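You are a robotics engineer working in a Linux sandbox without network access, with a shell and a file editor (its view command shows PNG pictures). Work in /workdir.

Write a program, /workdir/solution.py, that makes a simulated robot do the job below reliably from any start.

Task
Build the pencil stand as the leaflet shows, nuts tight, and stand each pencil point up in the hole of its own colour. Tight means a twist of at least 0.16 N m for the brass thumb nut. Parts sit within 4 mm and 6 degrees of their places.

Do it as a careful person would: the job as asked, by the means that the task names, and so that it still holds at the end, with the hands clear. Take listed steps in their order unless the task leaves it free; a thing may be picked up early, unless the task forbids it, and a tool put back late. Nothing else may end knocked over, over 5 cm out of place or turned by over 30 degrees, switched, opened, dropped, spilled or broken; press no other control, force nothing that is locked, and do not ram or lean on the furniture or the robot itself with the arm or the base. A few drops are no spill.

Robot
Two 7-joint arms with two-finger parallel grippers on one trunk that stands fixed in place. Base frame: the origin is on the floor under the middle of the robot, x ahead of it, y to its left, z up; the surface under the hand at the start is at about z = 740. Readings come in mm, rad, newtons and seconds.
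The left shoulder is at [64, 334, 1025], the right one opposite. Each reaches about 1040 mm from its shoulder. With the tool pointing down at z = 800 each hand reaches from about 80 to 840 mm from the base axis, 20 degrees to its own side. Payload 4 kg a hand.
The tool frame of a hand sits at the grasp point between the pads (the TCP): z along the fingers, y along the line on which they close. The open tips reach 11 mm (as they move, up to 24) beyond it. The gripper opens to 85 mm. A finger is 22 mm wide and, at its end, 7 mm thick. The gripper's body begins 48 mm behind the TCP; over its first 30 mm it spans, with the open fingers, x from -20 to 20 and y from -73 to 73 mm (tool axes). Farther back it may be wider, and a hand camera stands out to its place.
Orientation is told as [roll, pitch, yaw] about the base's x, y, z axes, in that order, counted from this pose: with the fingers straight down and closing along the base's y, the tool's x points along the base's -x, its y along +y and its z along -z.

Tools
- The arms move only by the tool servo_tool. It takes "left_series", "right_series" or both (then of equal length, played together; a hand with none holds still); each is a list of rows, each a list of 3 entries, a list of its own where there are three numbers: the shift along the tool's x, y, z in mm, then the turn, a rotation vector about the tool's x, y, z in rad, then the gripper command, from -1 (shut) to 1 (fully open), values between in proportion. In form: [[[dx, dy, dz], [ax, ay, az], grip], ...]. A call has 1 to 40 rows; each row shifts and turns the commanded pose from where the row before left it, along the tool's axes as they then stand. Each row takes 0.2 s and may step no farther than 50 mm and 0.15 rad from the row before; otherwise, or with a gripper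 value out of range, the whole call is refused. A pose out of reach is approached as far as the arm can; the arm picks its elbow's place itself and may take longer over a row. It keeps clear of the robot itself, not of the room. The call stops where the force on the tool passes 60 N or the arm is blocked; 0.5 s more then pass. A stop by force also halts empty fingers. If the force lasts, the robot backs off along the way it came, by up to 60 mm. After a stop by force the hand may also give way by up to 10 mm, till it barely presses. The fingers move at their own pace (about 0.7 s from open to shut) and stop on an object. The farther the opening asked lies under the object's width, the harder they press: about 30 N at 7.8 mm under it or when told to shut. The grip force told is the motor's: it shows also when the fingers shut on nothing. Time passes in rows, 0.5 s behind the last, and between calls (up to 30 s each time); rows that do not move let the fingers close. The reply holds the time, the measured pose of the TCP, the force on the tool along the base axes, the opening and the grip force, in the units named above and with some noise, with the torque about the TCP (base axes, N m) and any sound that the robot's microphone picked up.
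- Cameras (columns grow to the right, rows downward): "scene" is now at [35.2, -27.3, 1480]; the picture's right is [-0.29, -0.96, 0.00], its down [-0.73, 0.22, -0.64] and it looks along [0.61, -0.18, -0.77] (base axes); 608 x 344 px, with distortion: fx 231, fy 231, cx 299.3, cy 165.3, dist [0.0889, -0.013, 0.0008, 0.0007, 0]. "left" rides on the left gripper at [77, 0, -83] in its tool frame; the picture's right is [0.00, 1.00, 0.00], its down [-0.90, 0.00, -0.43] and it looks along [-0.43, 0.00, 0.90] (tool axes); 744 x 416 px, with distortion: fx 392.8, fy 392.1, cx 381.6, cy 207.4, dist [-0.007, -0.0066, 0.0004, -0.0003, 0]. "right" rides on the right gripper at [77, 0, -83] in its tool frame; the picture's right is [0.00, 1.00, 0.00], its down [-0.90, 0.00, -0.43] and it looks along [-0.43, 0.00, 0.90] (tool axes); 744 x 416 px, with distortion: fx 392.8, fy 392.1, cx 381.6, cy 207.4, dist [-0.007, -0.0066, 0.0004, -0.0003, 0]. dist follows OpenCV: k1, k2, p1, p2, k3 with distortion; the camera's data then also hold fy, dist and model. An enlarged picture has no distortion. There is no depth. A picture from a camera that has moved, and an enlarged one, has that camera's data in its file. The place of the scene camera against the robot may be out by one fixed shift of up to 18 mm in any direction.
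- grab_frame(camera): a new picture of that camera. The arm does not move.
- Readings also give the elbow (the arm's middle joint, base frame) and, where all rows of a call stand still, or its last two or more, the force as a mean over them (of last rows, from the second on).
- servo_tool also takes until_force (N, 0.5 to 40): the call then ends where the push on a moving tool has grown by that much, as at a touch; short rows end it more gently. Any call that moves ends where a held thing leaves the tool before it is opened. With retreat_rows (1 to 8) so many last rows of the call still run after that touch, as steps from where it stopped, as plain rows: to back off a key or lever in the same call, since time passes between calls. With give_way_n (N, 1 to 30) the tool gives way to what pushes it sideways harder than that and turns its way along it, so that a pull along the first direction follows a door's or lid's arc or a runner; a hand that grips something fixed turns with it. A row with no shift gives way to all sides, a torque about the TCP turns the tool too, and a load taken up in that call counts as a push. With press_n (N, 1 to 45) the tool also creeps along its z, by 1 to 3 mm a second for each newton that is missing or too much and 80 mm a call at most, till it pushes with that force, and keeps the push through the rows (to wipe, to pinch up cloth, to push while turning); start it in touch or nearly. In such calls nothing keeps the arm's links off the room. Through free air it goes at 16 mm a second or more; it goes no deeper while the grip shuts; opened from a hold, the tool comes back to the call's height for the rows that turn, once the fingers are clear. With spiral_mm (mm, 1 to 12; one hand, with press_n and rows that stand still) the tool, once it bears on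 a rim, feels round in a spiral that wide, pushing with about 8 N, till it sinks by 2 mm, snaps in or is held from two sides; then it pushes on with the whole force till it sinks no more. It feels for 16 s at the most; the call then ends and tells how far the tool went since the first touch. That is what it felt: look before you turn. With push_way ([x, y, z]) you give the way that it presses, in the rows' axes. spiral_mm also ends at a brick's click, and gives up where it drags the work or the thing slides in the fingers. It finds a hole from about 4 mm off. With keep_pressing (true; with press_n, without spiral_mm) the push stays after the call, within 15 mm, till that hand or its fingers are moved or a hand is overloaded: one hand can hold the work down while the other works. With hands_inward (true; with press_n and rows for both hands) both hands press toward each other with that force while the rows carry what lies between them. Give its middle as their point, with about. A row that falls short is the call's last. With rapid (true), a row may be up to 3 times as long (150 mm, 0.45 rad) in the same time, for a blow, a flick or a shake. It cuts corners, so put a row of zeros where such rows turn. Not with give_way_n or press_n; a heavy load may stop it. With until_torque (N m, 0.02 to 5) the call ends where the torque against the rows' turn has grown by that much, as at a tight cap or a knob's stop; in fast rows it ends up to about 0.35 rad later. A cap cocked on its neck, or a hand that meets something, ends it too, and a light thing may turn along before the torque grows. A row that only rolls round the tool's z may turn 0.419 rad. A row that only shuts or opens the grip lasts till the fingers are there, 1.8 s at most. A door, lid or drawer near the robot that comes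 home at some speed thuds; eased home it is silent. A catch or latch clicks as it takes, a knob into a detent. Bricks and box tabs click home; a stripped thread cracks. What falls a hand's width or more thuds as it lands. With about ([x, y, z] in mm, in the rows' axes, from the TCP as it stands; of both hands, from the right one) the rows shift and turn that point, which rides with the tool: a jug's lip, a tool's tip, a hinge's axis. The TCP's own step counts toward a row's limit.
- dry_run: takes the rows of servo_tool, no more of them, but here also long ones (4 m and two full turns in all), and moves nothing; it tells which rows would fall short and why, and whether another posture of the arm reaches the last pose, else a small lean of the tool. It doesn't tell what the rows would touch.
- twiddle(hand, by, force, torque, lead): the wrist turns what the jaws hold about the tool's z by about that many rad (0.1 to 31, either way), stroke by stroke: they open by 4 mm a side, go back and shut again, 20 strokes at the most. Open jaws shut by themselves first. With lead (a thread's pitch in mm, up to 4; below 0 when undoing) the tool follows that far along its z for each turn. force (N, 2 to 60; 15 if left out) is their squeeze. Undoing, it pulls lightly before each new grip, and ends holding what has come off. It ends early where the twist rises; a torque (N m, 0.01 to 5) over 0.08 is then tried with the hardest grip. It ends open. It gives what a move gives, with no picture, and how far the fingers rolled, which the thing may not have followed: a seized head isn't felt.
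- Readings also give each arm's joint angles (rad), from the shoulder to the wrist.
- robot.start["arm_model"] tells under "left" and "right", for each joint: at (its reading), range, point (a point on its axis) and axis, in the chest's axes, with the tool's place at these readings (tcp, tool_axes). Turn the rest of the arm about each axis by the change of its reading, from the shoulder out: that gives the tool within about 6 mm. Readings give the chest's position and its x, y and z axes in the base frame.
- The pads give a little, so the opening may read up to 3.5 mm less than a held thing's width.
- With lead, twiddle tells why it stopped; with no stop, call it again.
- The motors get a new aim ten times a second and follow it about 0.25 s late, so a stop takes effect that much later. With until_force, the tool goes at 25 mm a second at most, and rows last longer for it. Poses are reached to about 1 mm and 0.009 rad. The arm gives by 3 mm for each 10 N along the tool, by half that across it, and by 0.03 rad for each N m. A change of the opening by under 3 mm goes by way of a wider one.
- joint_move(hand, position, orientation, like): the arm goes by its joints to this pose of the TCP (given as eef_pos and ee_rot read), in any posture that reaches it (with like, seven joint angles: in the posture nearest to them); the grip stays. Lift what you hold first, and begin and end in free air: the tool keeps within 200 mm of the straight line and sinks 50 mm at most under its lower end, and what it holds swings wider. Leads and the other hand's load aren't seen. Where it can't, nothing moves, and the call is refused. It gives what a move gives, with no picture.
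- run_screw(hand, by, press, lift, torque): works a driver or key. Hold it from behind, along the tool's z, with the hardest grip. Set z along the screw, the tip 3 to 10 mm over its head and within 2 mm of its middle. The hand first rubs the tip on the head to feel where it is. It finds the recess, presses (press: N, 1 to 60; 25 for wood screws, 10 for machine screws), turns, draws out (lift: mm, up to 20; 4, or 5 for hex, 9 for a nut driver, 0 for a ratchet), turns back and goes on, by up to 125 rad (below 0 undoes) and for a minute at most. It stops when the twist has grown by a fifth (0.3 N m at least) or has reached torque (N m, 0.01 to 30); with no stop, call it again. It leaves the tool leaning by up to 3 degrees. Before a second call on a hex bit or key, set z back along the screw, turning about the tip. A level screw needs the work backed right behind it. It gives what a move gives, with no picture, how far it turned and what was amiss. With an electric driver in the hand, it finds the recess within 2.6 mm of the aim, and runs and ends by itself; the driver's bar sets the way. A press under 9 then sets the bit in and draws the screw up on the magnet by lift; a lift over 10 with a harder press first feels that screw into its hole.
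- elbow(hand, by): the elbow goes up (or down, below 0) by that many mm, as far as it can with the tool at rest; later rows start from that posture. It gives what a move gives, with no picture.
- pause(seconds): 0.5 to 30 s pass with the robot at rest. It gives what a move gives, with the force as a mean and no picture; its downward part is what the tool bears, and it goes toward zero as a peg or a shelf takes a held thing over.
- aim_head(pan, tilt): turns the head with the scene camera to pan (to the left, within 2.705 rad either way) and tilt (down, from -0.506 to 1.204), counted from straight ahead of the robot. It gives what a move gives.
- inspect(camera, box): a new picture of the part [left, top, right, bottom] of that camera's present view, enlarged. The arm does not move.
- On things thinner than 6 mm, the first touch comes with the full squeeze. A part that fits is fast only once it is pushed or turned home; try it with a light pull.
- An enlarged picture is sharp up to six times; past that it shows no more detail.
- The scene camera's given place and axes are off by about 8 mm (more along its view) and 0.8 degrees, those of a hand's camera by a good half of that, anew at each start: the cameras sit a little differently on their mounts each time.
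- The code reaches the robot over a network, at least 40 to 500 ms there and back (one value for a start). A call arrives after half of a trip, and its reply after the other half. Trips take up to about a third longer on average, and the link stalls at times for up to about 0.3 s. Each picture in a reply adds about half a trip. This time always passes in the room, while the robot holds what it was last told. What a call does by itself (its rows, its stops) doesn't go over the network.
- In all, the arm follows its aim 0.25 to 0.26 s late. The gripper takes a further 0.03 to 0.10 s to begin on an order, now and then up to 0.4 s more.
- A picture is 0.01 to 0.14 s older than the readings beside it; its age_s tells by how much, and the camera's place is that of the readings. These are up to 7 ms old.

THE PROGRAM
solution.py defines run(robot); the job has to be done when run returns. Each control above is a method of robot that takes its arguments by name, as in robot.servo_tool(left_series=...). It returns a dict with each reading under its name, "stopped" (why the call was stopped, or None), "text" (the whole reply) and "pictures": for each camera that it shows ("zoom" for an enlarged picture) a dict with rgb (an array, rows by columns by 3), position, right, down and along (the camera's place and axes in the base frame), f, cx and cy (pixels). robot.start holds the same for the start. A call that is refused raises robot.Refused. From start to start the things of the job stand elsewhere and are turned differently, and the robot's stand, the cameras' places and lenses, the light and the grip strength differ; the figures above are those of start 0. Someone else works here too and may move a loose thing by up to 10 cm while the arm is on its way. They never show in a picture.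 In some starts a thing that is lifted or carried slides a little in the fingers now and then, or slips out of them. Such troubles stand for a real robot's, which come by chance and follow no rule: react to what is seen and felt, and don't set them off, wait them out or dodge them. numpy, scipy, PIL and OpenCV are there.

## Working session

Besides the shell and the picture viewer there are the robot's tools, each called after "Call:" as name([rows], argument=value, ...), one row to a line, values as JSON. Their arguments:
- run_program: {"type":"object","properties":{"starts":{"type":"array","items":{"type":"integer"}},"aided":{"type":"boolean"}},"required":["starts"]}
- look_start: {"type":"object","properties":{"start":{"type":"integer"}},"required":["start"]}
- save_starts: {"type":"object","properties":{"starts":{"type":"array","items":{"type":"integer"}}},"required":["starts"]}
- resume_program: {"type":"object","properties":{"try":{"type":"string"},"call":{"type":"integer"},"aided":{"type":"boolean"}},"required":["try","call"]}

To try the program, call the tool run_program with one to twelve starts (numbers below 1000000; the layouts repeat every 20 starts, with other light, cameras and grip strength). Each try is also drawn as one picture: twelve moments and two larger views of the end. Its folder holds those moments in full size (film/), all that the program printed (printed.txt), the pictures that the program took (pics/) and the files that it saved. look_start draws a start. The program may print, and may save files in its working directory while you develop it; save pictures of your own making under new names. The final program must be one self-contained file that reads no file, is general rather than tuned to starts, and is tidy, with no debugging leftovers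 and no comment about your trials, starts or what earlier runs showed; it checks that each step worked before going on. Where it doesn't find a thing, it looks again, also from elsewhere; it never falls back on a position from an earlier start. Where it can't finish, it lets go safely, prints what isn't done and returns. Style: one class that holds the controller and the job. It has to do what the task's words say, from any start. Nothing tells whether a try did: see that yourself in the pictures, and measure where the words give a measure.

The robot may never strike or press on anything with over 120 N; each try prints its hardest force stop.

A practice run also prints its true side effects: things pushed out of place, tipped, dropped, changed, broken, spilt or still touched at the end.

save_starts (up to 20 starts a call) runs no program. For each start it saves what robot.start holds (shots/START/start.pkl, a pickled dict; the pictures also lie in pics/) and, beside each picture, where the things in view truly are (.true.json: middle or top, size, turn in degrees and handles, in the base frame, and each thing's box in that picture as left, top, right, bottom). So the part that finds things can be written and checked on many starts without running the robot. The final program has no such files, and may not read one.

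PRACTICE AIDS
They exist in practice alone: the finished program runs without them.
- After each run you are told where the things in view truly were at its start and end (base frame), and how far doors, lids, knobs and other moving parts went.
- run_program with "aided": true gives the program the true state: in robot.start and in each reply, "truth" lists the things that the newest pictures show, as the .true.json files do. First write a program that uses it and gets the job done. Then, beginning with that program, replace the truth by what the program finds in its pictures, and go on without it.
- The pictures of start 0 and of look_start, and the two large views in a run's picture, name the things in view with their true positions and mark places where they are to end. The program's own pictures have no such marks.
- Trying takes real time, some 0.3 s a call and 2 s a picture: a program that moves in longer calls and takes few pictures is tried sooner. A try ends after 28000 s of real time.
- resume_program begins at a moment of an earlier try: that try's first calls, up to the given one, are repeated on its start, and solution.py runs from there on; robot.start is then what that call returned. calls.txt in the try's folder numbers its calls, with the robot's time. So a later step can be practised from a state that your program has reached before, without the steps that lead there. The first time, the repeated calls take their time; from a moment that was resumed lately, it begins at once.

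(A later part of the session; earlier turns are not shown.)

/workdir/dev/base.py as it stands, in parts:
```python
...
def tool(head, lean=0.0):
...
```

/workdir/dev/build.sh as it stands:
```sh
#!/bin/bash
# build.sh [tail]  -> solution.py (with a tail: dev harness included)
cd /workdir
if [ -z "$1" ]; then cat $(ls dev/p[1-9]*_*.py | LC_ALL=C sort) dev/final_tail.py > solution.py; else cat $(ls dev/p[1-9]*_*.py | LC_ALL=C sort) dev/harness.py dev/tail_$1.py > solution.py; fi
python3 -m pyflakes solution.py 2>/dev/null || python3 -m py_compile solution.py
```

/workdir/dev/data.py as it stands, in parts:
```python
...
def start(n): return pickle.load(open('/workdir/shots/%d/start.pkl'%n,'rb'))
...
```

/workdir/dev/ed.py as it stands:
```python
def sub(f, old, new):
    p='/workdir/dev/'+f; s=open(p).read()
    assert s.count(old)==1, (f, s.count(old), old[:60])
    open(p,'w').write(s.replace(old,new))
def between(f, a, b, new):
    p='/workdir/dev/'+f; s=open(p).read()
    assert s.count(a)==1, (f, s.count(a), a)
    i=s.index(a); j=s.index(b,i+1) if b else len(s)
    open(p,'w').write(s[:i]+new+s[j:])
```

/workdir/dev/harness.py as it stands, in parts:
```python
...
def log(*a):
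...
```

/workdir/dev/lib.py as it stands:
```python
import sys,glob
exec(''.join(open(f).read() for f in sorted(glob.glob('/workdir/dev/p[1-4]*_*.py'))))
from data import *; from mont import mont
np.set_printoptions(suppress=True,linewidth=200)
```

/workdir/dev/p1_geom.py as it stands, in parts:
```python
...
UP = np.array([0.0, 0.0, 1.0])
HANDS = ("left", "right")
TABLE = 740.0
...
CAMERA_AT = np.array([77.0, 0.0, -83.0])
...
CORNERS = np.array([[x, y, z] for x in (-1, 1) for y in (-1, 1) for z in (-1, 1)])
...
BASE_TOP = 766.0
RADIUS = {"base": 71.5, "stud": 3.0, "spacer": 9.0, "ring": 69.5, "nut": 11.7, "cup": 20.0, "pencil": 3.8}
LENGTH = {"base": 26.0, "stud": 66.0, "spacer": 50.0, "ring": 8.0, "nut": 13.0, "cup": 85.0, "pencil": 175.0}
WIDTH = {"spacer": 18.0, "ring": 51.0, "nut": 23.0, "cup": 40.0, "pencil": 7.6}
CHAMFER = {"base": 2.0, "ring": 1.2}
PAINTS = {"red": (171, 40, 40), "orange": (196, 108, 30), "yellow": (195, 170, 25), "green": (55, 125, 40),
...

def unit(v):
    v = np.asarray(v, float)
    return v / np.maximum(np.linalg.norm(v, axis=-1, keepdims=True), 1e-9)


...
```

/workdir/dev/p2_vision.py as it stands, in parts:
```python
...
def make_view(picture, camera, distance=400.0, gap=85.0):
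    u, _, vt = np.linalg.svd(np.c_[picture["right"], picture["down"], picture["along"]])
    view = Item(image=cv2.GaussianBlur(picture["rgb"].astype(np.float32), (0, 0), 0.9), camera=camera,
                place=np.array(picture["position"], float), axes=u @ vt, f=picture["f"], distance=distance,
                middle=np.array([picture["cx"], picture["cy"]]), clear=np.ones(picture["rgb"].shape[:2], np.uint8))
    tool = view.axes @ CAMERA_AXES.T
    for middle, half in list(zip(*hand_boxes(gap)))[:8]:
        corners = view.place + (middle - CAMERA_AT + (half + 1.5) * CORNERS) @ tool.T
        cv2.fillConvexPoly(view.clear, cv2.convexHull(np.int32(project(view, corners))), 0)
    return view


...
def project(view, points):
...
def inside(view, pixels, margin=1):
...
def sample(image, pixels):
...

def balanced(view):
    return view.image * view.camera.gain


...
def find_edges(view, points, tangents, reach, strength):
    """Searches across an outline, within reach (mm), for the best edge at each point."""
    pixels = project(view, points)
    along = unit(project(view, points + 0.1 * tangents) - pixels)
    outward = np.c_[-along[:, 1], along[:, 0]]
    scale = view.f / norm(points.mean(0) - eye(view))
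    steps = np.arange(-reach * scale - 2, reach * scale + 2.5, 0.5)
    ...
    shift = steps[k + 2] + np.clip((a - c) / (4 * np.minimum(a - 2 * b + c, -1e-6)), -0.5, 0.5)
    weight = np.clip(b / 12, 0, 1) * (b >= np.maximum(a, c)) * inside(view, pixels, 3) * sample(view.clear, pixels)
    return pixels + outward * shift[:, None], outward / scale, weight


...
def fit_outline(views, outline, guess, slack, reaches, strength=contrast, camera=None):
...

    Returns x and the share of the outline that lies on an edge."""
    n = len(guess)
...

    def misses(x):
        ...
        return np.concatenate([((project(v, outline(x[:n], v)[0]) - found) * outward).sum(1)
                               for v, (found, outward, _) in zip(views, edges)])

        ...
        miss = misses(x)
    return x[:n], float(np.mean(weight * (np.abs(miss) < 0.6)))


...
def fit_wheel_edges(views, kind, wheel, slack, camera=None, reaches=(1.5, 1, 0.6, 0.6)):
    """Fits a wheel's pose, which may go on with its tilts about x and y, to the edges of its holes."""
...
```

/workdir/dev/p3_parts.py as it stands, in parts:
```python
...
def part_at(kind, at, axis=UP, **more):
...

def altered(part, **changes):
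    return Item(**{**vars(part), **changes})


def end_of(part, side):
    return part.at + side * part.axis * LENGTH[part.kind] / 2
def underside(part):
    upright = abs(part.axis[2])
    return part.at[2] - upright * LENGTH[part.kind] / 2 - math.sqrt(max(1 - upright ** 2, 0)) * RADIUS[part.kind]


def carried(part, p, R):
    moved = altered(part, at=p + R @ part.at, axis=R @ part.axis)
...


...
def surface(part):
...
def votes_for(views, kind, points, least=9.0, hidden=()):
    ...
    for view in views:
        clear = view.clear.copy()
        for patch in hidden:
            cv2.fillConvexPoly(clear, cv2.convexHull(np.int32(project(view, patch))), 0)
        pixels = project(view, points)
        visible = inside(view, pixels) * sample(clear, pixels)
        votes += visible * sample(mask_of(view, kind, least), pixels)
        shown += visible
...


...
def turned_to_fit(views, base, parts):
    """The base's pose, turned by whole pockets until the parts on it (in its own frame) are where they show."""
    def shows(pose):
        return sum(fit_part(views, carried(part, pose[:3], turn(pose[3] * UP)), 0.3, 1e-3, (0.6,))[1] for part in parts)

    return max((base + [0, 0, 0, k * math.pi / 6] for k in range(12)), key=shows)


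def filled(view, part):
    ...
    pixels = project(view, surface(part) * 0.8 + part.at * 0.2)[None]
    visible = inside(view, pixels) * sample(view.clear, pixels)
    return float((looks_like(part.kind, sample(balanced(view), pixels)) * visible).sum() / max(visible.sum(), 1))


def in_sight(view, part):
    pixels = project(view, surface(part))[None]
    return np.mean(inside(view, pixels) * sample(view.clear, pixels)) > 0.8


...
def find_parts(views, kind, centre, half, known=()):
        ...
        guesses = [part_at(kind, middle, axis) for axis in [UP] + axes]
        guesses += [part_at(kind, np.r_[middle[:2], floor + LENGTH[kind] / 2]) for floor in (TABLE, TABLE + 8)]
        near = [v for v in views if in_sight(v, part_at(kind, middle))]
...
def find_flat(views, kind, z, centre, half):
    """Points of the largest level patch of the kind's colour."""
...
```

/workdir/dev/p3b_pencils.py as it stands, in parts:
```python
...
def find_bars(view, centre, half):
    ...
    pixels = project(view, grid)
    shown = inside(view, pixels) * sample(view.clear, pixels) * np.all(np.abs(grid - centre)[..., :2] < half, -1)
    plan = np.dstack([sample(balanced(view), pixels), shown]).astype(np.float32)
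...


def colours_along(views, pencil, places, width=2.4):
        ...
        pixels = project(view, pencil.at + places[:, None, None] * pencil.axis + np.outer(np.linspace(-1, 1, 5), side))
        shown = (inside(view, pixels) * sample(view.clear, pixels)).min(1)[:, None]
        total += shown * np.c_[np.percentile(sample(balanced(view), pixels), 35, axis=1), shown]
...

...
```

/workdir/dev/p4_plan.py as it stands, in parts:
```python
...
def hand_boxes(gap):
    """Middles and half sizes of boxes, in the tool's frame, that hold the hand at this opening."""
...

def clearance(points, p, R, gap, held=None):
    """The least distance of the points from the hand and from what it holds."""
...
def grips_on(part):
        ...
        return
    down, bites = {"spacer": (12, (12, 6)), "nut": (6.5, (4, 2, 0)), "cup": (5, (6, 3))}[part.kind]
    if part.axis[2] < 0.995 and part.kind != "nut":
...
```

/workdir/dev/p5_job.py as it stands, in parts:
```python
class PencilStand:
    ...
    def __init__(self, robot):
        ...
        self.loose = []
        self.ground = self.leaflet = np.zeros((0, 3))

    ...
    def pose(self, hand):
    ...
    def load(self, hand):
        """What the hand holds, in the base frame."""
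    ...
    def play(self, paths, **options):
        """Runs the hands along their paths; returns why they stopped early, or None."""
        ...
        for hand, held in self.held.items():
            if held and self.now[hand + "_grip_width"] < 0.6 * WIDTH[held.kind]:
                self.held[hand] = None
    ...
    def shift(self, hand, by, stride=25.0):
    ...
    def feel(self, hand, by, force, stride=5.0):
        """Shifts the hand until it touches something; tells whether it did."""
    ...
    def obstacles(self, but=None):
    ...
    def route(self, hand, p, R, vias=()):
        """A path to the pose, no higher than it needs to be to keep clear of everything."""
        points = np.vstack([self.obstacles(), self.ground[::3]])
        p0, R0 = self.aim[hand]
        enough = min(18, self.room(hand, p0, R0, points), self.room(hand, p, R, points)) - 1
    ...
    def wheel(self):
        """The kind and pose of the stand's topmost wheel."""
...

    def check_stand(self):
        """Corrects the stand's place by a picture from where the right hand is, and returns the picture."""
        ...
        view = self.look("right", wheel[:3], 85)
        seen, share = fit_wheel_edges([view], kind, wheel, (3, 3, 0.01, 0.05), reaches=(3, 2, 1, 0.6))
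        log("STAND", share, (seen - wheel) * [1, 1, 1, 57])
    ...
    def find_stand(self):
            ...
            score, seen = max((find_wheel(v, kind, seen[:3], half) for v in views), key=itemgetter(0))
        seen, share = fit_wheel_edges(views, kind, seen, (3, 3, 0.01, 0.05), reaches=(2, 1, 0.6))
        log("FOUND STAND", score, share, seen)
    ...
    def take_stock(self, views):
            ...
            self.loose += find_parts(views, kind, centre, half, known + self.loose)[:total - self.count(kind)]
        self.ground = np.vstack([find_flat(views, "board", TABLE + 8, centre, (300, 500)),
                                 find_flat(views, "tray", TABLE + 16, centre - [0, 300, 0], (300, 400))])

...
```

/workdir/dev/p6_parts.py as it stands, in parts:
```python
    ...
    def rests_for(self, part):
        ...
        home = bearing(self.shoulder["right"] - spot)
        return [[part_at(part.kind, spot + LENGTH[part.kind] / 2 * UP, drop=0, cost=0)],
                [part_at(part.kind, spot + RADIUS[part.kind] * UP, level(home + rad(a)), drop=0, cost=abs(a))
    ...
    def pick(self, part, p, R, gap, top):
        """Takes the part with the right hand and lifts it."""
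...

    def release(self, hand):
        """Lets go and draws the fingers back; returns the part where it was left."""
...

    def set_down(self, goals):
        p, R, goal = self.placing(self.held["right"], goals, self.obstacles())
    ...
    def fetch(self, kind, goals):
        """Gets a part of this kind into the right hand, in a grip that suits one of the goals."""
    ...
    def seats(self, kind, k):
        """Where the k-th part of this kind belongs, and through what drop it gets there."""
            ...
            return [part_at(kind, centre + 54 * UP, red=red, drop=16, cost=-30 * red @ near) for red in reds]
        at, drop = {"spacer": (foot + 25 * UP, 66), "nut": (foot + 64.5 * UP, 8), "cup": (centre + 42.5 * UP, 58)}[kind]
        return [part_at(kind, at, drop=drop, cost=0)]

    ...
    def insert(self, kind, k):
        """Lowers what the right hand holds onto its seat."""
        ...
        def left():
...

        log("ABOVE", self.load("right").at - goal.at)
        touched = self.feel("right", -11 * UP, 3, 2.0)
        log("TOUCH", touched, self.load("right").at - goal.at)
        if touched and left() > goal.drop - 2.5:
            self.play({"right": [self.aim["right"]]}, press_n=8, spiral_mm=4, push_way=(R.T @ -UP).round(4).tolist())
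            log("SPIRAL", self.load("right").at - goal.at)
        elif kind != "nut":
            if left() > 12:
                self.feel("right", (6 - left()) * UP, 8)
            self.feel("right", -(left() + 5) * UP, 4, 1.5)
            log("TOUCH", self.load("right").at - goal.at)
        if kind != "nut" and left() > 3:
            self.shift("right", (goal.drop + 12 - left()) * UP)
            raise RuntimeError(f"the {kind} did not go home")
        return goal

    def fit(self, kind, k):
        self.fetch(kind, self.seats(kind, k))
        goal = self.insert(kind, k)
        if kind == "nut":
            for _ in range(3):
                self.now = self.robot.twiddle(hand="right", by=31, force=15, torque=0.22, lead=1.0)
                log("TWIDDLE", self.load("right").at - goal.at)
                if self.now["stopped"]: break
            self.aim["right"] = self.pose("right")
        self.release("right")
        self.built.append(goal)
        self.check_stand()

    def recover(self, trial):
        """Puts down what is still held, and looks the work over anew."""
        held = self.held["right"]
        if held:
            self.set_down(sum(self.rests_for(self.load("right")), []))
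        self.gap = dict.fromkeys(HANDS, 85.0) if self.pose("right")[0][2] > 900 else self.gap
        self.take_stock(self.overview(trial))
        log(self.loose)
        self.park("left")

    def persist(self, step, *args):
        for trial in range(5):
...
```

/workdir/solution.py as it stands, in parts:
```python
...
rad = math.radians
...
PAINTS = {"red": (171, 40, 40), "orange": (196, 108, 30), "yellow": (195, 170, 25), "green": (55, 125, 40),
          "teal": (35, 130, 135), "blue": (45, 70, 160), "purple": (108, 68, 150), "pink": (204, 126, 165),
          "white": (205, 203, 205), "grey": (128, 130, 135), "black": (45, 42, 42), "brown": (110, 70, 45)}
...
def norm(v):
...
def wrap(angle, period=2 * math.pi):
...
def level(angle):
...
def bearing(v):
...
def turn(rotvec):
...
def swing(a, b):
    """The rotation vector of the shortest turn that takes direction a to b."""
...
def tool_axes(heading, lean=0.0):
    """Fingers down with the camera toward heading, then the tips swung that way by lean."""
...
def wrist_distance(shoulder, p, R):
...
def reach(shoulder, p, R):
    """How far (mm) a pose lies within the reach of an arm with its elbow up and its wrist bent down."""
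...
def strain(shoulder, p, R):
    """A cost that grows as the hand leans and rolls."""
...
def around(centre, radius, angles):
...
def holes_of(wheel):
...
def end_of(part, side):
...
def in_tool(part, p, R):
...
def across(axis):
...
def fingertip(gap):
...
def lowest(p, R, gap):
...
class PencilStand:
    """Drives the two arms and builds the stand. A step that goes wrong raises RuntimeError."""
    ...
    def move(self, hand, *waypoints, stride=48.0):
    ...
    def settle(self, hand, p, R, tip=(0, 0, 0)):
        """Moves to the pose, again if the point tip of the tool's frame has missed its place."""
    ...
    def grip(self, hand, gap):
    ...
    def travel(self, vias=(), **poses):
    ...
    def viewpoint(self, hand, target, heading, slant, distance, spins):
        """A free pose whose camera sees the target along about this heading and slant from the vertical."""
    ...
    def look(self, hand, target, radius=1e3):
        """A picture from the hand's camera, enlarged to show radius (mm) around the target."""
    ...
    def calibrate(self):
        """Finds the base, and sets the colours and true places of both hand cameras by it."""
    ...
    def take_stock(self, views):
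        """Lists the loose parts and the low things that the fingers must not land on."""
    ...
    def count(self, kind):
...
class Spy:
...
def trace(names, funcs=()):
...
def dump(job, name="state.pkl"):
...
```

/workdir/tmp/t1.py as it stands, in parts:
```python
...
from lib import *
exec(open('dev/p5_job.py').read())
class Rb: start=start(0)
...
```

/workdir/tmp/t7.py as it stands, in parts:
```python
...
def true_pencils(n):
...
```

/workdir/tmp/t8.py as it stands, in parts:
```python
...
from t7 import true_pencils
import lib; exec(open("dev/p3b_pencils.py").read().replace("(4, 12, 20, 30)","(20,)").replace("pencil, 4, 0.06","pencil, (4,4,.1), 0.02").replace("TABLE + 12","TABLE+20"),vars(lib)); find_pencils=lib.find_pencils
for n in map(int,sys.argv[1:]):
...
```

```bash
cd /workdir; cat > tmp/e1.py <<'E'
import sys; sys.path.insert(0,'dev')
from ed import *
sub('p1_geom.py','"nut": 11.7,','"nut": 11.5,'); sub('p1_geom.py','"nut": 13.0,','"nut": 10.0,')
sub('p1_geom.py','CHAMFER = {','NUT_COLLAR = 4.0\nCHAMFER = {')
sub('p2_vision.py','''    weight = np.clip(b / 12, 0, 1) * (b >= np.maximum(a, c)) * inside(view, pixels, 3) * sample(view.clear, pixels)
    return pixels + outward * shift[:, None], outward / scale, weight''',
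'''    visible = shows(view, pixels, 3)
    return pixels + outward * shift[:, None], outward / scale, np.clip(b / 12, 0, 1) * (b >= np.maximum(a, c)) * visible, visible''')
sub('p2_vision.py','''def balanced(view):''','''def shows(view, pixels, margin=1):
    """Which of the pixels lie in the picture and are not covered."""
    return inside(view, pixels, margin) * sample(view.clear, pixels)


def covered(view, bodies):
    """The view with the pictures of these convex bodies (each given by its points) marked as covered."""
    clear = view.clear.copy()
    for points in bodies:
        cv2.fillConvexPoly(clear, cv2.convexHull(np.int32(project(view, points))), 0)
    return altered(view, clear=clear)


def balanced(view):''')
sub('p2_vision.py','''    for middle, half in list(zip(*hand_boxes(gap)))[:8]:
        corners = view.place + (middle - CAMERA_AT + (half + 1.5) * CORNERS) @ tool.T
        cv2.fillConvexPoly(view.clear, cv2.convexHull(np.int32(project(view, corners))), 0)
    return view''','''    fingers = list(zip(*hand_boxes(gap)))[:8]
    return covered(view, [view.place + (middle - CAMERA_AT + (half + 1.5) * CORNERS) @ tool.T for middle, half in fingers])''')
sub('p2_vision.py','for v, (found, outward, _) in zip(views, edges)','for v, (found, outward, *_) in zip(views, edges)')
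sub('p2_vision.py','''    return x[:n], float(np.mean(weight * (np.abs(miss) < 0.6)))''','''    return x[:n], float(weight @ (np.abs(miss) < 0.6) / max(sum(e[3].sum() for e in edges), 0.3 * len(miss)))''')
sub('p2_vision.py','the share of the outline that','the share of the visible outline that')
sub('p3_parts.py','''def altered(part, **changes):
    return Item(**{**vars(part), **changes})


''','')
sub('p1_geom.py','''def unit(v):''','''def altered(item, **changes):
    return Item(**{**vars(item), **changes})


def unit(v):''')
sub('p3_parts.py','''    upright = abs(part.axis[2])
    return part.at[2] - upright * LENGTH[part.kind] / 2 - math''','''    upright, collar = abs(part.axis[2]), NUT_COLLAR * (part.kind == "nut" and part.axis[2] > 0.95)
    return part.at[2] - collar - upright * LENGTH[part.kind] / 2 - math''')
sub('p3_parts.py','''        clear = view.clear.copy()
        for patch in hidden:
            cv2.fillConvexPoly(clear, cv2.convexHull(np.int32(project(view, patch))), 0)
        pixels = project(view, points)
        visible = inside(view, pixels) * sample(clear, pixels)
''','''        pixels = project(view, points)
        visible = shows(covered(view, hidden), pixels)
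''')
sub('p3_parts.py','''    def shows(pose):''','''    def agreement(pose):'''); sub('p3_parts.py','key=shows)','key=agreement)')
sub('p3_parts.py','''    visible = inside(view, pixels) * sample(view.clear, pixels)
    return float''','''    visible = shows(view, pixels)
    return float''')
sub('p3_parts.py','''    pixels = project(view, surface(part))[None]
    return np.mean(inside(view, pixels) * sample(view.clear, pixels)) > 0.8''','''    return np.mean(shows(view, project(view, surface(part)))) > 0.8''')
sub('p3_parts.py','''        guesses += [part_at(kind, np.r_[middle[:2], floor + LENGTH[kind] / 2]) for floor in (TABLE, TABLE + 8)]''',
'''        guesses += [standing_on(kind, np.r_[middle[:2], floor]) for floor in (TABLE, TABLE + 8)]''')
sub('p3_parts.py','''def carried(part''','''def standing_on(kind, foot, **more):
    return part_at(kind, foot - underside(part_at(kind, np.zeros(3))) * UP, **more)


def carried(part''')
sub('p3b_pencils.py','inside(view, pixels) * sample(view.clear, pixels) * np.all','shows(view, pixels) * np.all')
sub('p3b_pencils.py','(inside(view, pixels) * sample(view.clear, pixels)).min(1)','shows(view, pixels).min(1)')
sub('p4_plan.py','"nut": (6.5, (4, 2, 0))','"nut": (5, (4, 2, 0))')
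sub('p4_plan.py','''def clearance(''','''def hand_points(p, R, gap):
    """Points all over a hand."""
    lattice = np.array(list(product((-1, 0, 1), (-1, 0, 1), np.linspace(-1, 1, 5))))
    return p + np.vstack([middle + half * lattice for middle, half in zip(*hand_boxes(gap))]) @ R.T


def clearance(''')
sub('p6_parts.py','''[part_at(part.kind, spot + LENGTH[part.kind] / 2 * UP, drop=0, cost=0)]''','''[standing_on(part.kind, spot, drop=0, cost=0)]''')
sub('p6_parts.py','''        at, drop = {"spacer": (foot + 25 * UP, 66), "nut": (foot + 64.5 * UP, 8), "cup": (centre + 42.5 * UP, 58)}[kind]
        return [part_at(kind, at, drop=drop, cost=0)]''','''        at, drop = {"spacer": (foot, 66), "nut": (foot + 58 * UP, 8), "cup": (centre, 58)}[kind]
        return [standing_on(kind, at, drop=drop, cost=0)]''')
sub('p5_job.py','''        seen, share = fit_wheel_edges([view], kind, wheel, (3, 3, 0.01, 0.05), reaches=(3, 2, 1, 0.6))''',
'''        seen, share = fit_wheel_edges([self.unhidden(view)], kind, wheel, (3, 3, 0.01, 0.05), reaches=(3, 2, 1, 0.6))''')
sub('p5_job.py','''        seen, share = fit_wheel_edges(views, kind, seen, (3, 3, 0.01, 0.05), reaches=(2, 1, 0.6))''',
'''        views = [self.unhidden(view, seen[:3] - wheel[:3]) for view in views]
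        seen, share = fit_wheel_edges(views, kind, seen, (3, 3, 0.01, 0.05), reaches=(2, 1, 0.6))''')
sub('p5_job.py','''    def check_stand(self):''','''    def unhidden(self, view, shift=0.0):
        """The view without the things that stand in front of the stand's wheel."""
        things = [altered(part, at=part.at + shift) for part in self.built if part.kind in ("nut", "cup", "pencil")]
        things += [self.load("right")] if self.held["right"] else []
        top = self.wheel()[1][2]
        return covered(view, [points[points[:, 2] > top - 4] for points in map(surface, things) if points[:, 2].max() > top])

    def check_stand(self):''')
between('p6_parts.py','''        log("ABOVE"''','''    def recover(self''','''        log("ABOVE", self.load("right").at - goal.at)
        self.feel("right", -11 * UP, 7, 2.0)
        for width in (2, 4):
            log("TOUCH", self.load("right").at - goal.at)
            if left() > goal.drop - (1 if kind == "nut" else 3):
                self.play({"right": [self.aim["right"]]}, press_n=8, spiral_mm=width, push_way=(R.T @ -UP).round(4).tolist())
        if kind != "nut" and 2 < left() < goal.drop - 3:
            if left() > 12:
                self.feel("right", (6 - left()) * UP, 8)
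            self.feel("right", -(left() + 5) * UP, 4, 1.5)
        log("TOUCH", self.load("right").at - goal.at)
        if kind != "nut" and left() > 3:
            self.shift("right", (goal.drop + 12 - left()) * UP)
            raise RuntimeError(f"the {kind} did not go home")
        return goal

    def tighten(self, goal):
        """Runs the nut in the right hand down its stud until it is tight."""
        nut, self.held["right"] = self.held["right"], None
        self.gap["right"], rolled = WIDTH["nut"] + 10, 0.0
        try:
            for _ in range(5):
                self.now = self.robot.twiddle(hand="right", by=31, force=15, torque=NUT_TORQUE, lead=NUT_PITCH)
                self.aim["right"] = self.pose("right")
                rolled += self.now["fingers rolled"]
                sunk = goal.at[2] - carried(nut, *self.pose("right")).at[2]
                log("TWIDDLE", rolled, sunk)
                if self.now["stopped"] and rolled > 25:
                    return
                if sunk > 0:
                    self.shift("right", (sunk + 1) * UP)
            raise RuntimeError("the nut did not get tight")
        finally:
            self.shift("right", 30 * UP, 15)

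    def fit(self, kind, k):
        self.fetch(kind, self.seats(kind, k))
        goal = self.insert(kind, k)
        if kind == "nut":
            self.tighten(goal)
        else:
            self.release("right")
        self.built.append(goal)
        self.check_stand()

''')
sub('p1_geom.py','NUT_COLLAR = 4.0','NUT_COLLAR, NUT_PITCH, NUT_TORQUE = 4.0, 1.0, 0.22')
sub('p5_job.py','''        points = np.vstack([self.obstacles(), self.ground[::3]])
''','''        other = HANDS[hand == "left"]
        points = np.vstack([self.obstacles(), self.ground[::3], hand_points(*self.pose(other), self.gap[other])])
''')
sub('p5_job.py','''< 0.6 * WIDTH[held.kind]''','''< 0.8 * WIDTH[held.kind] - 3.5''')
sub('p5_job.py','''        self.ground = np.vstack([find_flat(views, "board", TABLE + 8, centre, (300, 500)),
                                 find_flat(views, "tray", TABLE + 16, centre - [0, 300, 0], (300, 400))])''',
'''        self.tray = find_flat(views, "tray", TABLE + 16, centre - [0, 300, 0], (300, 400))
        self.ground = np.vstack([find_flat(views, "board", TABLE + 8, centre, (300, 500)), self.tray])''')
sub('p5_job.py','self.ground = self.leaflet =','self.ground = self.tray = self.leaflet =')
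E
python3 tmp/e1.py; python3 - <<'E'
import sys; sys.path.insert(0,'/workdir/dev')
from lib import *
s=start(0); print([k for k in s]); 
import json; t=json.load(open(glob.glob('/workdir/shots/0/pics/*scene*.true.json')[0])); print(t if not isinstance(t,list) else t[:4])
E
```

```text
['stopped', 'text', 'time', 'left_eef_pos', 'left_ee_rot', 'left_contact_force', 'left_torque', 'left_grip_width', 'left_finger_force', 'left_joint angles', 'left_elbow', 'right_eef_pos', 'right_ee_rot', 'right_contact_force', 'right_torque', 'right_grip_width', 'right_finger_force', 'right_joint angles', 'right_elbow', 'chest position', 'chest axes', 'head pan, tilt', 'pictures', 'arm_model']
{'time_s': 0.0, 'things': [{'name': 'stone stand base', 'centre': [612.0, -211.0, 786.0], 'size': [143.0, 143.0, 92.0], 'yaw': -90.0, 'tilt': 0, 'foot_top_z': [740.0, 832.0], 'box': [287, 146, 323, 181]}, {'name': 'walnut spacer', 'centre': [656.0, 45.0, 773.0], 'size': [18.0, 18.0, 50.0], 'yaw': 45.0, 'tilt': 0, 'foot_top_z': [748.0, 798.0]}, {'name': 'walnut spacer', 'centre': [766.0, -34.0, 765.0], 'size': [18.0, 18.0, 50.0], 'yaw': -28.0, 'tilt': 0, 'foot_top_z': [740.0, 790.0], 'box': [255, 141, 259, 150]}, {'name': 'walnut spacer', 'centre': [650.0, -94.0, 765.0], 'size': [18.0, 18.0, 50.0], 'yaw': -180.0, 'tilt': 0, 'foot_top_z': [740.0, 790.0]}, {'name': 'colour wheel ring', 'centre': [630.0, 168.0, 764.0], 'size': [139.0, 139.0, 8.0], 'yaw': -15.0, 'tilt': 0, 'foot_top_z': [760.0, 768.0], 'box': [188, 168, 222, 199]}, {'name': 'teal brush cup', 'centre': [796.0, 99.0, 782.0], 'size': [40.0, 40.0, 85.0], 'yaw': 91.0, 'tilt': 0, 'foot_top_z': [740.0, 825.0]}, {'name': 'signal red pencil', 'centre': [681.0, -507.0, 760.0], 'size': [175.0, 8.0, 8.0], 'yaw': 175.0, 'tilt': 0, 'foot_top_z': [756.0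, 764.0], 'box': [358, 125, 373, 153]}, {'name': 'bright orange pencil', 'centre': [694.0, -383.0, 760.0], 'size': [175.0, 8.0, 8.0], 'yaw': 175.0, 'tilt': 0, 'foot_top_z': [756.0, 764.0], 'box': [332, 129, 345, 157]}, {'name': 'canary yellow pencil', 'centre': [679.0, -582.0, 760.0], 'size': [175.0, 8.0, 8.0], 'yaw': -5.0, 'tilt': 0, 'foot_top_z': [756.0, 764.0], 'box': [372, 122, 390, 149]}, {'name': 'meadow green pencil', 'centre': [688.0, -433.0, 760.0], 'size': [175.0, 8.0, 8.0], 'yaw': 175.0, 'tilt': 0, 'foot_top_z': [756.0, 764.0], 'box': [342, 128, 356, 156]}, {'name': 'lake teal pencil', 'centre': [699.0, -333.0, 760.0], 'size': [175.0, 8.0, 8.0], 'yaw': 175.0, 'tilt': 0, 'foot_top_z': [756.0, 764.0], 'box': [322, 131, 333, 159]}, {'name': 'true blue pencil', 'centre': [683.0, -533.0, 760.0], 'size': [175.0, 8.0, 8.0], 'yaw': -5.0, 'tilt': 0, 'foot_top_z': [756.0, 764.0], 'box': [362, 124, 378, 151]}, {'name': 'royal purple pencil', 'centre': [686.0, -458.0, 760.0], 'size': [175.0, 8.0, 8.0], 'yaw': 175.0, 'tilt': 0, 'foot_top_z': [756.0, 764.0], 'box': [347, 127, 362, 155]}, {'name': 'lotus pink pencil', 'centre': [675.0, -607.0, 760.0], 'size': [175.0, 8.0, 8.0], 'yaw': 175.0, 'tilt': 0, 'foot_top_z': [756.0, 764.0], 'box': [378, 122, 396, 149]}, {'name': 'chalk white pencil', 'centre': [694.0, -408.0, 760.0], 'size': [175.0, 8.0, 8.0], 'yaw': 175.0, 'tilt': 0, 'foot_top_z': [756.0, 764.0], 'box': [337, 128, 350, 156]}, {'name': 'mist grey pencil', 'centre': [677.0, -557.0, 760.0], 'size': [175.0, 8.0, 8.0], 'yaw': 175.0, 'tilt': 0, 'foot_top_z': [756.0, 764.0], 'box': [368, 124, 385, 151]}]}
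```

```bash
cd /workdir; cat > dev/p7_pencils.py <<'E'

    # Handling pencils. The right hand picks one up, the left turns it upright, and the right takes it by its point.

    def scan(self, centre, distance):
        """Two pictures of a patch of the table, from its left and from its right."""
        views = []
        for heading in (65, -65):
            self.travel(right=self.viewpoint("right", centre, rad(heading), 22, distance, [heading]))
            views.append(self.look("right", centre, 0.45 * distance))
        return views

    def meeting(self):
        """The place beside the stand where the hands meet, and the left hand's axes there."""
        return np.array([min(self.base[0] - 132, 410), self.base[1] - 242, TABLE + 110]), tool_axes(rad(-75), rad(90))

    def bring_left(self):
        """Brings the left hand, level and with its wrist bent up, near the meeting place."""
        place, R = self.meeting()
        self.gap["left"], waiting = 30.0, place - 110 * R[:, 2]
        angles = Rotation.from_matrix(R @ np.diag([-1.0, 1.0, -1.0])).as_euler("xyz")
        self.now = self.robot.joint_move(hand="left", position=(waiting + 150 * UP).tolist(), orientation=angles.tolist(),
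                                         like=[1.1, 0.7, 0, 1.6, 0, -1.0, 0])
        self.aim["left"] = self.pose("left")
        self.travel(left=(waiting, R))

    def pencil_grip(self, pencil):
        """A free pose of the right hand, with its opening, that grips the pencil across."""
        shoulder, things = self.shoulder["right"], self.obstacles(but=pencil)
        options = []
        for along, side, lean, bite in product(range(-68, 69, 10), (-1, 1), (0, -15, 15, -30, 30), (4, 2.5)):
            x = side * pencil.axis
            z = turn(x * rad(lean)) @ unit(x * x[2] - UP)
            p, R = pencil.at + along * pencil.axis - (fingertip(15) - bite) * z, np.c_[x, np.cross(z, x), z]
            if reach(shoulder, p, R) > 7 and lowest(p, R, 12) > TABLE + 0.5:
                options.append((abs(along - 22) + 3 * abs(lean) - 5 * bite + strain(shoulder, p, R), p, R))
        for (gap, room), (_, p, R) in product(((15, 1.5), (12, 0.5), (11, -2)), sorted(options, key=itemgetter(0))):
            if all(clearance(things, p - back * R[:, 2], R, gap) > room for back in (0, 15, 35)):
                return p, R, gap
        raise RuntimeError(f"the {pencil.colour} pencil cannot be gripped where it is")

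    def hand_over(self, giver, taker, p, back):
        """The taker goes on to p and grips the pencil; the giver lets go and draws back."""
        if self.feel(taker, p - self.aim[taker][0], 4) and norm(p - self.pose(taker)[0]) > 3:
            self.shift(taker, -60 * self.aim[taker][1][:, 2])
            raise RuntimeError(f"the {taker} hand touched the pencil too soon")
        gap = self.gap[taker]
        if self.grip(taker, 0) < 3:
            self.grip(taker, gap)
            self.shift(taker, -60 * self.aim[taker][1][:, 2])
            raise RuntimeError(f"the {taker} hand did not get the pencil")
        held = in_tool(self.load(giver), *self.pose(taker))
        log("HANDED", held)
        self.held[taker] = altered(held, at=held.at * [1, 0, 1], axis=unit(held.axis * [1, 0, 1]))
        self.release(giver, back, 30.0)

    def turn_upright(self):
        """Changes the right hand's grip from across the pencil to along it, with the point inside the hand."""
        (place, upright), held = self.meeting(), self.held["right"]
        R = tool_axes(bearing(upright[:, 2]) + math.pi / 2)
        axis, taken = R[:, 0] * np.sign(held.axis[0]), -held.at[0] * held.axis[0]
        taken += -46 if taken > -25 else 46
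        place = place + max(taken + 20, 0) * UP
        p, Q = place - (fingertip(8) - 9) * upright[:, 2], np.c_[axis, np.cross(upright[:, 2], axis), upright[:, 2]]
        self.travel(right=(place - taken * axis - R @ held.at, R), left=(p - 95 * Q[:, 2], Q))
        self.move("left", (p - 30 * Q[:, 2], Q))
        self.hand_over("right", "left", p + self.load("right").at + taken * axis - place, 110 - taken)
        self.move("left", (self.aim["left"][0], upright))
        pencil = self.load("left")
        p = pencil.at + 48 * pencil.axis + fingertip(8) * UP
        self.move("right", (p + 50 * UP, R))
        self.hand_over("left", "right", p, 95)

    def threading(self, hole, R, z):
        """The pose that holds the pencil through the hole with its butt at height z, as upright as the reach allows."""
        shoulder, butt = self.shoulder["right"], end_of(self.held["right"], -1)
        for lean in np.radians(np.arange(0, 10, 0.25)):
            tilt = turn(lean * unit(np.cross(hole - shoulder, UP)))
            p = hole + (z - hole[2]) * tilt[:, 2] - tilt @ R @ butt
            if wrist_distance(shoulder, p, tilt @ R) < 725:
                break
        return p, tilt @ R

    def carry_round(self, k):
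        """Carries the pencil round the stand to just above the k-th hole; returns the hand's axes there."""
        wheel, held = self.wheel()[1], self.held["right"]
        hole, (p0, R0) = holes_of(wheel)[k], self.aim["right"]
        first, last = bearing(p0 - wheel[:3]), bearing(hole - wheel[:3])
        outward = bearing(hole - self.shoulder["right"])
        start = wrap(bearing(R0[:, 0]) - outward)
        end = wrap(last + math.pi / 2 - outward, math.pi)
        sweep, way = wrap(last - first), []
        for s in np.linspace(0, 1, 2 + int(abs(sweep) / 0.5)):
            R = tool_axes(outward + start + s * (end - start))
            R = turn(swing(R @ held.axis, UP)) @ R
            way.append(self.threading(around(wheel[:3], 95, first + s * sweep), R, wheel[2] + 14))
        self.move("right", (np.r_[p0[:2], way[0][0][2]], R0), *way, self.threading(hole, R, wheel[2] + 10))
        return R

    def sink(self, k, R):
        """Lowers the pencil through the k-th hole into its pocket."""
        hole, floor = holes_of(self.wheel()[1])[k], self.base[2]
        self.settle("right", *self.threading(hole, R, hole[2] + 6), end_of(self.held["right"], -1))
        log("ABOVE", end_of(self.load("right"), -1) - hole)
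        miss = self.aim["right"][0] - self.threading(hole, R, hole[2] + 6)[0]
        heights = np.r_[np.arange(hole[2] + 4, hole[2] - 5, -2), np.arange(hole[2] - 15, floor + 5, -10), np.arange(floor + 3, floor - 25, -2)]
        heights = np.minimum.accumulate(heights)
        path = [self.threading(hole, R, z) for z in heights]
        self.play({"right": [(p + miss, Q) for p, Q in path]}, until_force=4)
        log("SUNK", end_of(self.load("right"), -1) - hole)
E
cat > tmp/e2.py <<'E'
import sys; sys.path.insert(0,'dev')
from ed import *
between('p6_parts.py','    def release(self','    def set_down','''    def release(self, hand, back=30.0, gap=None):
        """Lets go and draws the fingers back; returns the part where it was left."""
        part = self.load(hand)
        self.held[hand] = None
        self.grip(hand, gap or WIDTH[part.kind] + 8)
        self.shift(hand, -back * self.aim[hand][1][:, 2], back / 3)
        return part

''')
sub('p6_parts.py','back / 3)','min(back / 2, 40))')
E
python3 tmp/e2.py
cat > dev/tail_pen.py <<'E'

trace(["calibrate", "pick", "pencil_grip", "hand_over", "release", "turn_upright", "carry_round", "sink", "scan", "bring_left"])
def run(robot):
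    job = PencilStand(Spy(robot))
    try:
        T = robot.start["truth"]; T = T["things"] if isinstance(T, dict) else T
        P = {t["name"].split()[1]: part_at("pencil", t["centre"], level(rad(t["yaw"] + 180)), colour=t["name"].split()[1]) for t in T if "pencil" in t["name"]}
        views = job.calibrate()
        job.take_stock(views)
        log(job.loose); dump(job)
        centre = job.tray.mean(0); log("TRAY", centre, np.mean([p.at for p in P.values()], 0))
        job.scan(centre, 300)
        for c, p in P.items():
            p.lacquer = np.array(LACQUERS[c], float); p.at = p.at + (job.base[2] - 766) * UP; job.loose.append(p)
        job.bring_left()
        for k, c in ((0, "red"), (2, "yellow"), (9, "grey"), (8, "white")):
            pencil = P[c]
            job.pick(pencil, *job.pencil_grip(pencil), pencil)
            if c == "white":
                place, _ = job.meeting()
                job.travel(right=(place + [20, 0, 20], tool_axes(rad(15))))
                job.release("right"); break
            job.turn_upright()
            job.look("right", job.load("right").at + 30 * UP, 45)
            job.look("left", job.load("right").at - 20 * UP, 80)
            if c == "grey":
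                job.shift("right", 50 * UP); job.release("right", 60); continue
            job.shift("right", 70 * UP)
            job.built.append(part_at("ring", job.base[:3] + 54 * UP, red=level(job.base[3]))) if not job.count("ring") else 0
            R = job.carry_round(k)
            job.look("right", job.base[:3], 85)
            job.sink(k, R)
            job.shift("right", 80 * UP)
            job.built = [b for b in job.built if b.kind != "ring"]
            place, _ = job.meeting()
            job.travel(right=(place + [30, -60, 190], tool_axes(rad(15))))
            job.release("right", 60)
        job.gap["right"] = 85
        job.shift("left", -100 * job.aim["left"][1][:, 2])
        job.scan(np.r_[job.meeting()[0][:2], TABLE], 420)
        job.scan(centre, 300)
    except Exception:
        print(traceback.format_exc())
    dump(job); print(len(job.loose), job.now["time"])
E
dev/build.sh pen; cat > tmp/fake.py <<'E'
# a kinematic stand-in for the robot, to catch slips of the pen before a real run
import sys,math,numpy as np
from scipy.spatial.transform import Rotation as Rot
class Fake:
    class Refused(Exception): pass
    def __init__(s,now): s.start=now; s.r=dict(now); s.P={h:[np.array(now[h+'_eef_pos'],float),Rot.from_euler('xyz',now[h+'_ee_rot']).as_matrix()@np.diag([-1.,1,-1])] for h in('left','right')}; s.t=0; s.trail=[]
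    def reply(s):
        r=dict(s.r,stopped=None,time=s.t)
        for h,(p,R) in s.P.items(): r[h+'_eef_pos']=p.tolist(); r[h+'_ee_rot']=Rot.from_matrix(R@np.diag([-1.,1,-1])).as_euler('xyz').tolist()
        return r
    def servo_tool(s,**k):
        for h in s.P:
            rows=k.get(h+'_series',[]); assert len(rows)<=40
            for d,w,g in rows:
                assert np.linalg.norm(d)<=50 and (np.linalg.norm(w)<=.15 or (np.linalg.norm(w)<=.419 and np.linalg.norm(d)==0 and abs(w[0])+abs(w[1])<1e-5)),(d,w)
                p,R=s.P[h]; s.P[h]=[p+R@d,R@Rot.from_rotvec(w).as_matrix()]; s.r[h+'_grip_width']=max(42.5*(g+1),7); s.t+=.2; s.trail.append((h,*s.P[h]))
        return s.reply()
    def joint_move(s,hand,position,orientation,like):
        s.P[hand]=[np.array(position),Rot.from_euler('xyz',orientation).as_matrix()@np.diag([-1.,1,-1])]; return s.reply()
E
cat > tmp/t11.py <<'E'
import sys,os,pickle,warnings; sys.path.insert(0,'/workdir/tmp'); sys.path.insert(0,'/workdir/dev'); os.chdir('/workdir/tmp')
exec(open('/workdir/solution.py').read())
from fake import Fake; from data import start
os.chdir('/workdir'); from t7 import true_pencils
st=pickle.load(open('runs/016_start0/state_247.pkl','rb'))
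F=Fake(st['now']); F.start=start(0); job=PencilStand(F); vars(job).update(st); job.robot=Spy(F); job.tray=job.ground[job.ground[:,2]>750]
job.look=lambda *a:None
_fp=fit_part
def fit_part(v,p,*a): return p,1
P=true_pencils(0)
for c,p in P.items(): p.colour=c; job.loose.append(p)
job.scan(job.tray.mean(0),300); job.bring_left()
for k,c in enumerate(PAINTS):
    t=time.time(); t0=F.t; n0=job.robot.n; p=P[c]; job.pick(p,*job.pencil_grip(p),p); job.turn_upright(); pts=job.obstacles(); i=len(F.trail)
    R=job.carry_round(k); job.sink(k,R); 
    print(c,[round(clearance(pts[pts[:,2]>826],q,Q,8,job.held['right']),1) for h,q,Q in F.trail[i::3]], round(time.time()-t,1), round(F.t-t0), job.robot.n-n0)
    job.release('right',80); job.built.append(part_at('pencil',holes_of(job.wheel()[1])[k]+20*UP))
E
python3 tmp/t11.py 2>&1 | cut -c1-220
```

```text
/workdir/tmp/t11.py:12: UserWarning: Gimbal lock detected. Setting third angle to zero since it is not possible to uniquely determine all angles.
  job.scan(job.tray.mean(0),300); job.bring_left()
<string>:1400: UserWarning: Gimbal lock detected. Setting third angle to zero since it is not possible to uniquely determine all angles.
red [50.0, 50.0, 50.0, 50.0, 50.0, np.float64(24.6), np.float64(24.6), np.float64(24.6), np.float64(24.6), np.float64(24.6), np.float64(24.6), np.float64(24.6), np.float64(24.6)] 0.4 22 20
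orange [50.0, 50.0, 50.0, np.float64(33.8), np.float64(45.9), np.float64(7.9), np.float64(7.9), np.float64(7.9), np.float64(7.9), np.float64(7.9), np.float64(5.3), np.float64(5.3), np.float64(5.3)] 0.5 22 20
yellow [50.0, 50.0, 50.0, np.float64(33.8), np.float64(32.1), np.float64(45.7), np.float64(8.2), np.float64(8.2), np.float64(8.2), np.float64(8.2), np.float64(8.1), np.float64(5.5), np.float64(5.5), np.float64(5.5)] 0.3 
green [50.0, 50.0, 50.0, np.float64(33.8), np.float64(32.5), np.float64(31.8), np.float64(21.4), np.float64(21.4), np.float64(21.4), np.float64(13.2), np.float64(9.6), np.float64(5.7), np.float64(5.3), np.float64(5.3), n
teal [50.0, 50.0, 50.0, np.float64(32.7), np.float64(32.2), np.float64(46.9), np.float64(21.6), np.float64(21.6), np.float64(18.5), np.float64(13.2), np.float64(8.0), np.float64(5.2), np.float64(5.2), np.float64(5.2)] 0.
blue [50.0, 50.0, 50.0, np.float64(32.9), np.float64(32.4), np.float64(31.5), np.float64(45.8), np.float64(8.2), np.float64(8.2), np.float64(8.2), np.float64(8.2), np.float64(6.6), np.float64(5.3), np.float64(5.3), np.fl
purple [50.0, 50.0, 50.0, np.float64(33.0), np.float64(32.6), np.float64(31.7), np.float64(31.7), np.float64(7.9), np.float64(7.9), np.float64(7.9), np.float64(7.9), np.float64(7.9), np.float64(5.9), np.float64(5.5), np.
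pink [50.0, 50.0, 50.0, np.float64(33.8), np.float64(36.5), 50.0, np.float64(44.2), np.float64(47.9), 50.0, np.float64(21.4), np.float64(21.4), np.float64(21.4), np.float64(13.2), np.float64(9.6), np.float64(5.7), np.flo
white [50.0, 50.0, 50.0, np.float64(33.8), np.float64(36.1), 50.0, np.float64(44.4), np.float64(46.9), np.float64(21.6), np.float64(21.6), np.float64(21.6), np.float64(13.2), np.float64(9.6), np.float64(5.6), np.float64(
grey [50.0, 50.0, 50.0, np.float64(33.8), np.float64(35.6), 50.0, np.float64(44.7), np.float64(8.0), np.float64(8.0), np.float64(8.0), np.float64(8.0), np.float64(8.0), np.float64(5.7), np.float64(5.3), np.float64(5.3), 
black [50.0, 50.0, 50.0, np.float64(34.7), 50.0, np.float64(7.9), np.float64(7.9), np.float64(7.9), np.float64(7.9), np.float64(7.9), np.float64(5.9), np.float64(5.5), np.float64(5.5), np.float64(5.4)] 0.3 23 20
brown [50.0, 50.0, 50.0, np.float64(33.3), np.float64(46.7), np.float64(21.4), np.float64(21.4), np.float64(13.6), np.float64(11.3), np.float64(6.6), np.float64(5.3), np.float64(5.3), np.float64(5.3)] 0.5 22 20
```

```bash
cd /workdir; python3 - <<'E'
import sys; sys.path.insert(0,'dev')
from ed import *
sub('p7_pencils.py','''Rotation.from_matrix(R @ np.diag([-1.0, 1.0, -1.0])).as_euler("xyz")''','''Rotation.from_matrix(R @ turn([0, -0.2, 0]) @ np.diag([-1.0, 1.0, -1.0])).as_euler("xyz")''')
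from lib import *
print((tool_axes(rad(-75),rad(90))@turn([0,-.2,0]))[:,2])
E
dev/build.sh pen
```

```text
[ 0.2536599  -0.94667162 -0.19866933]
```

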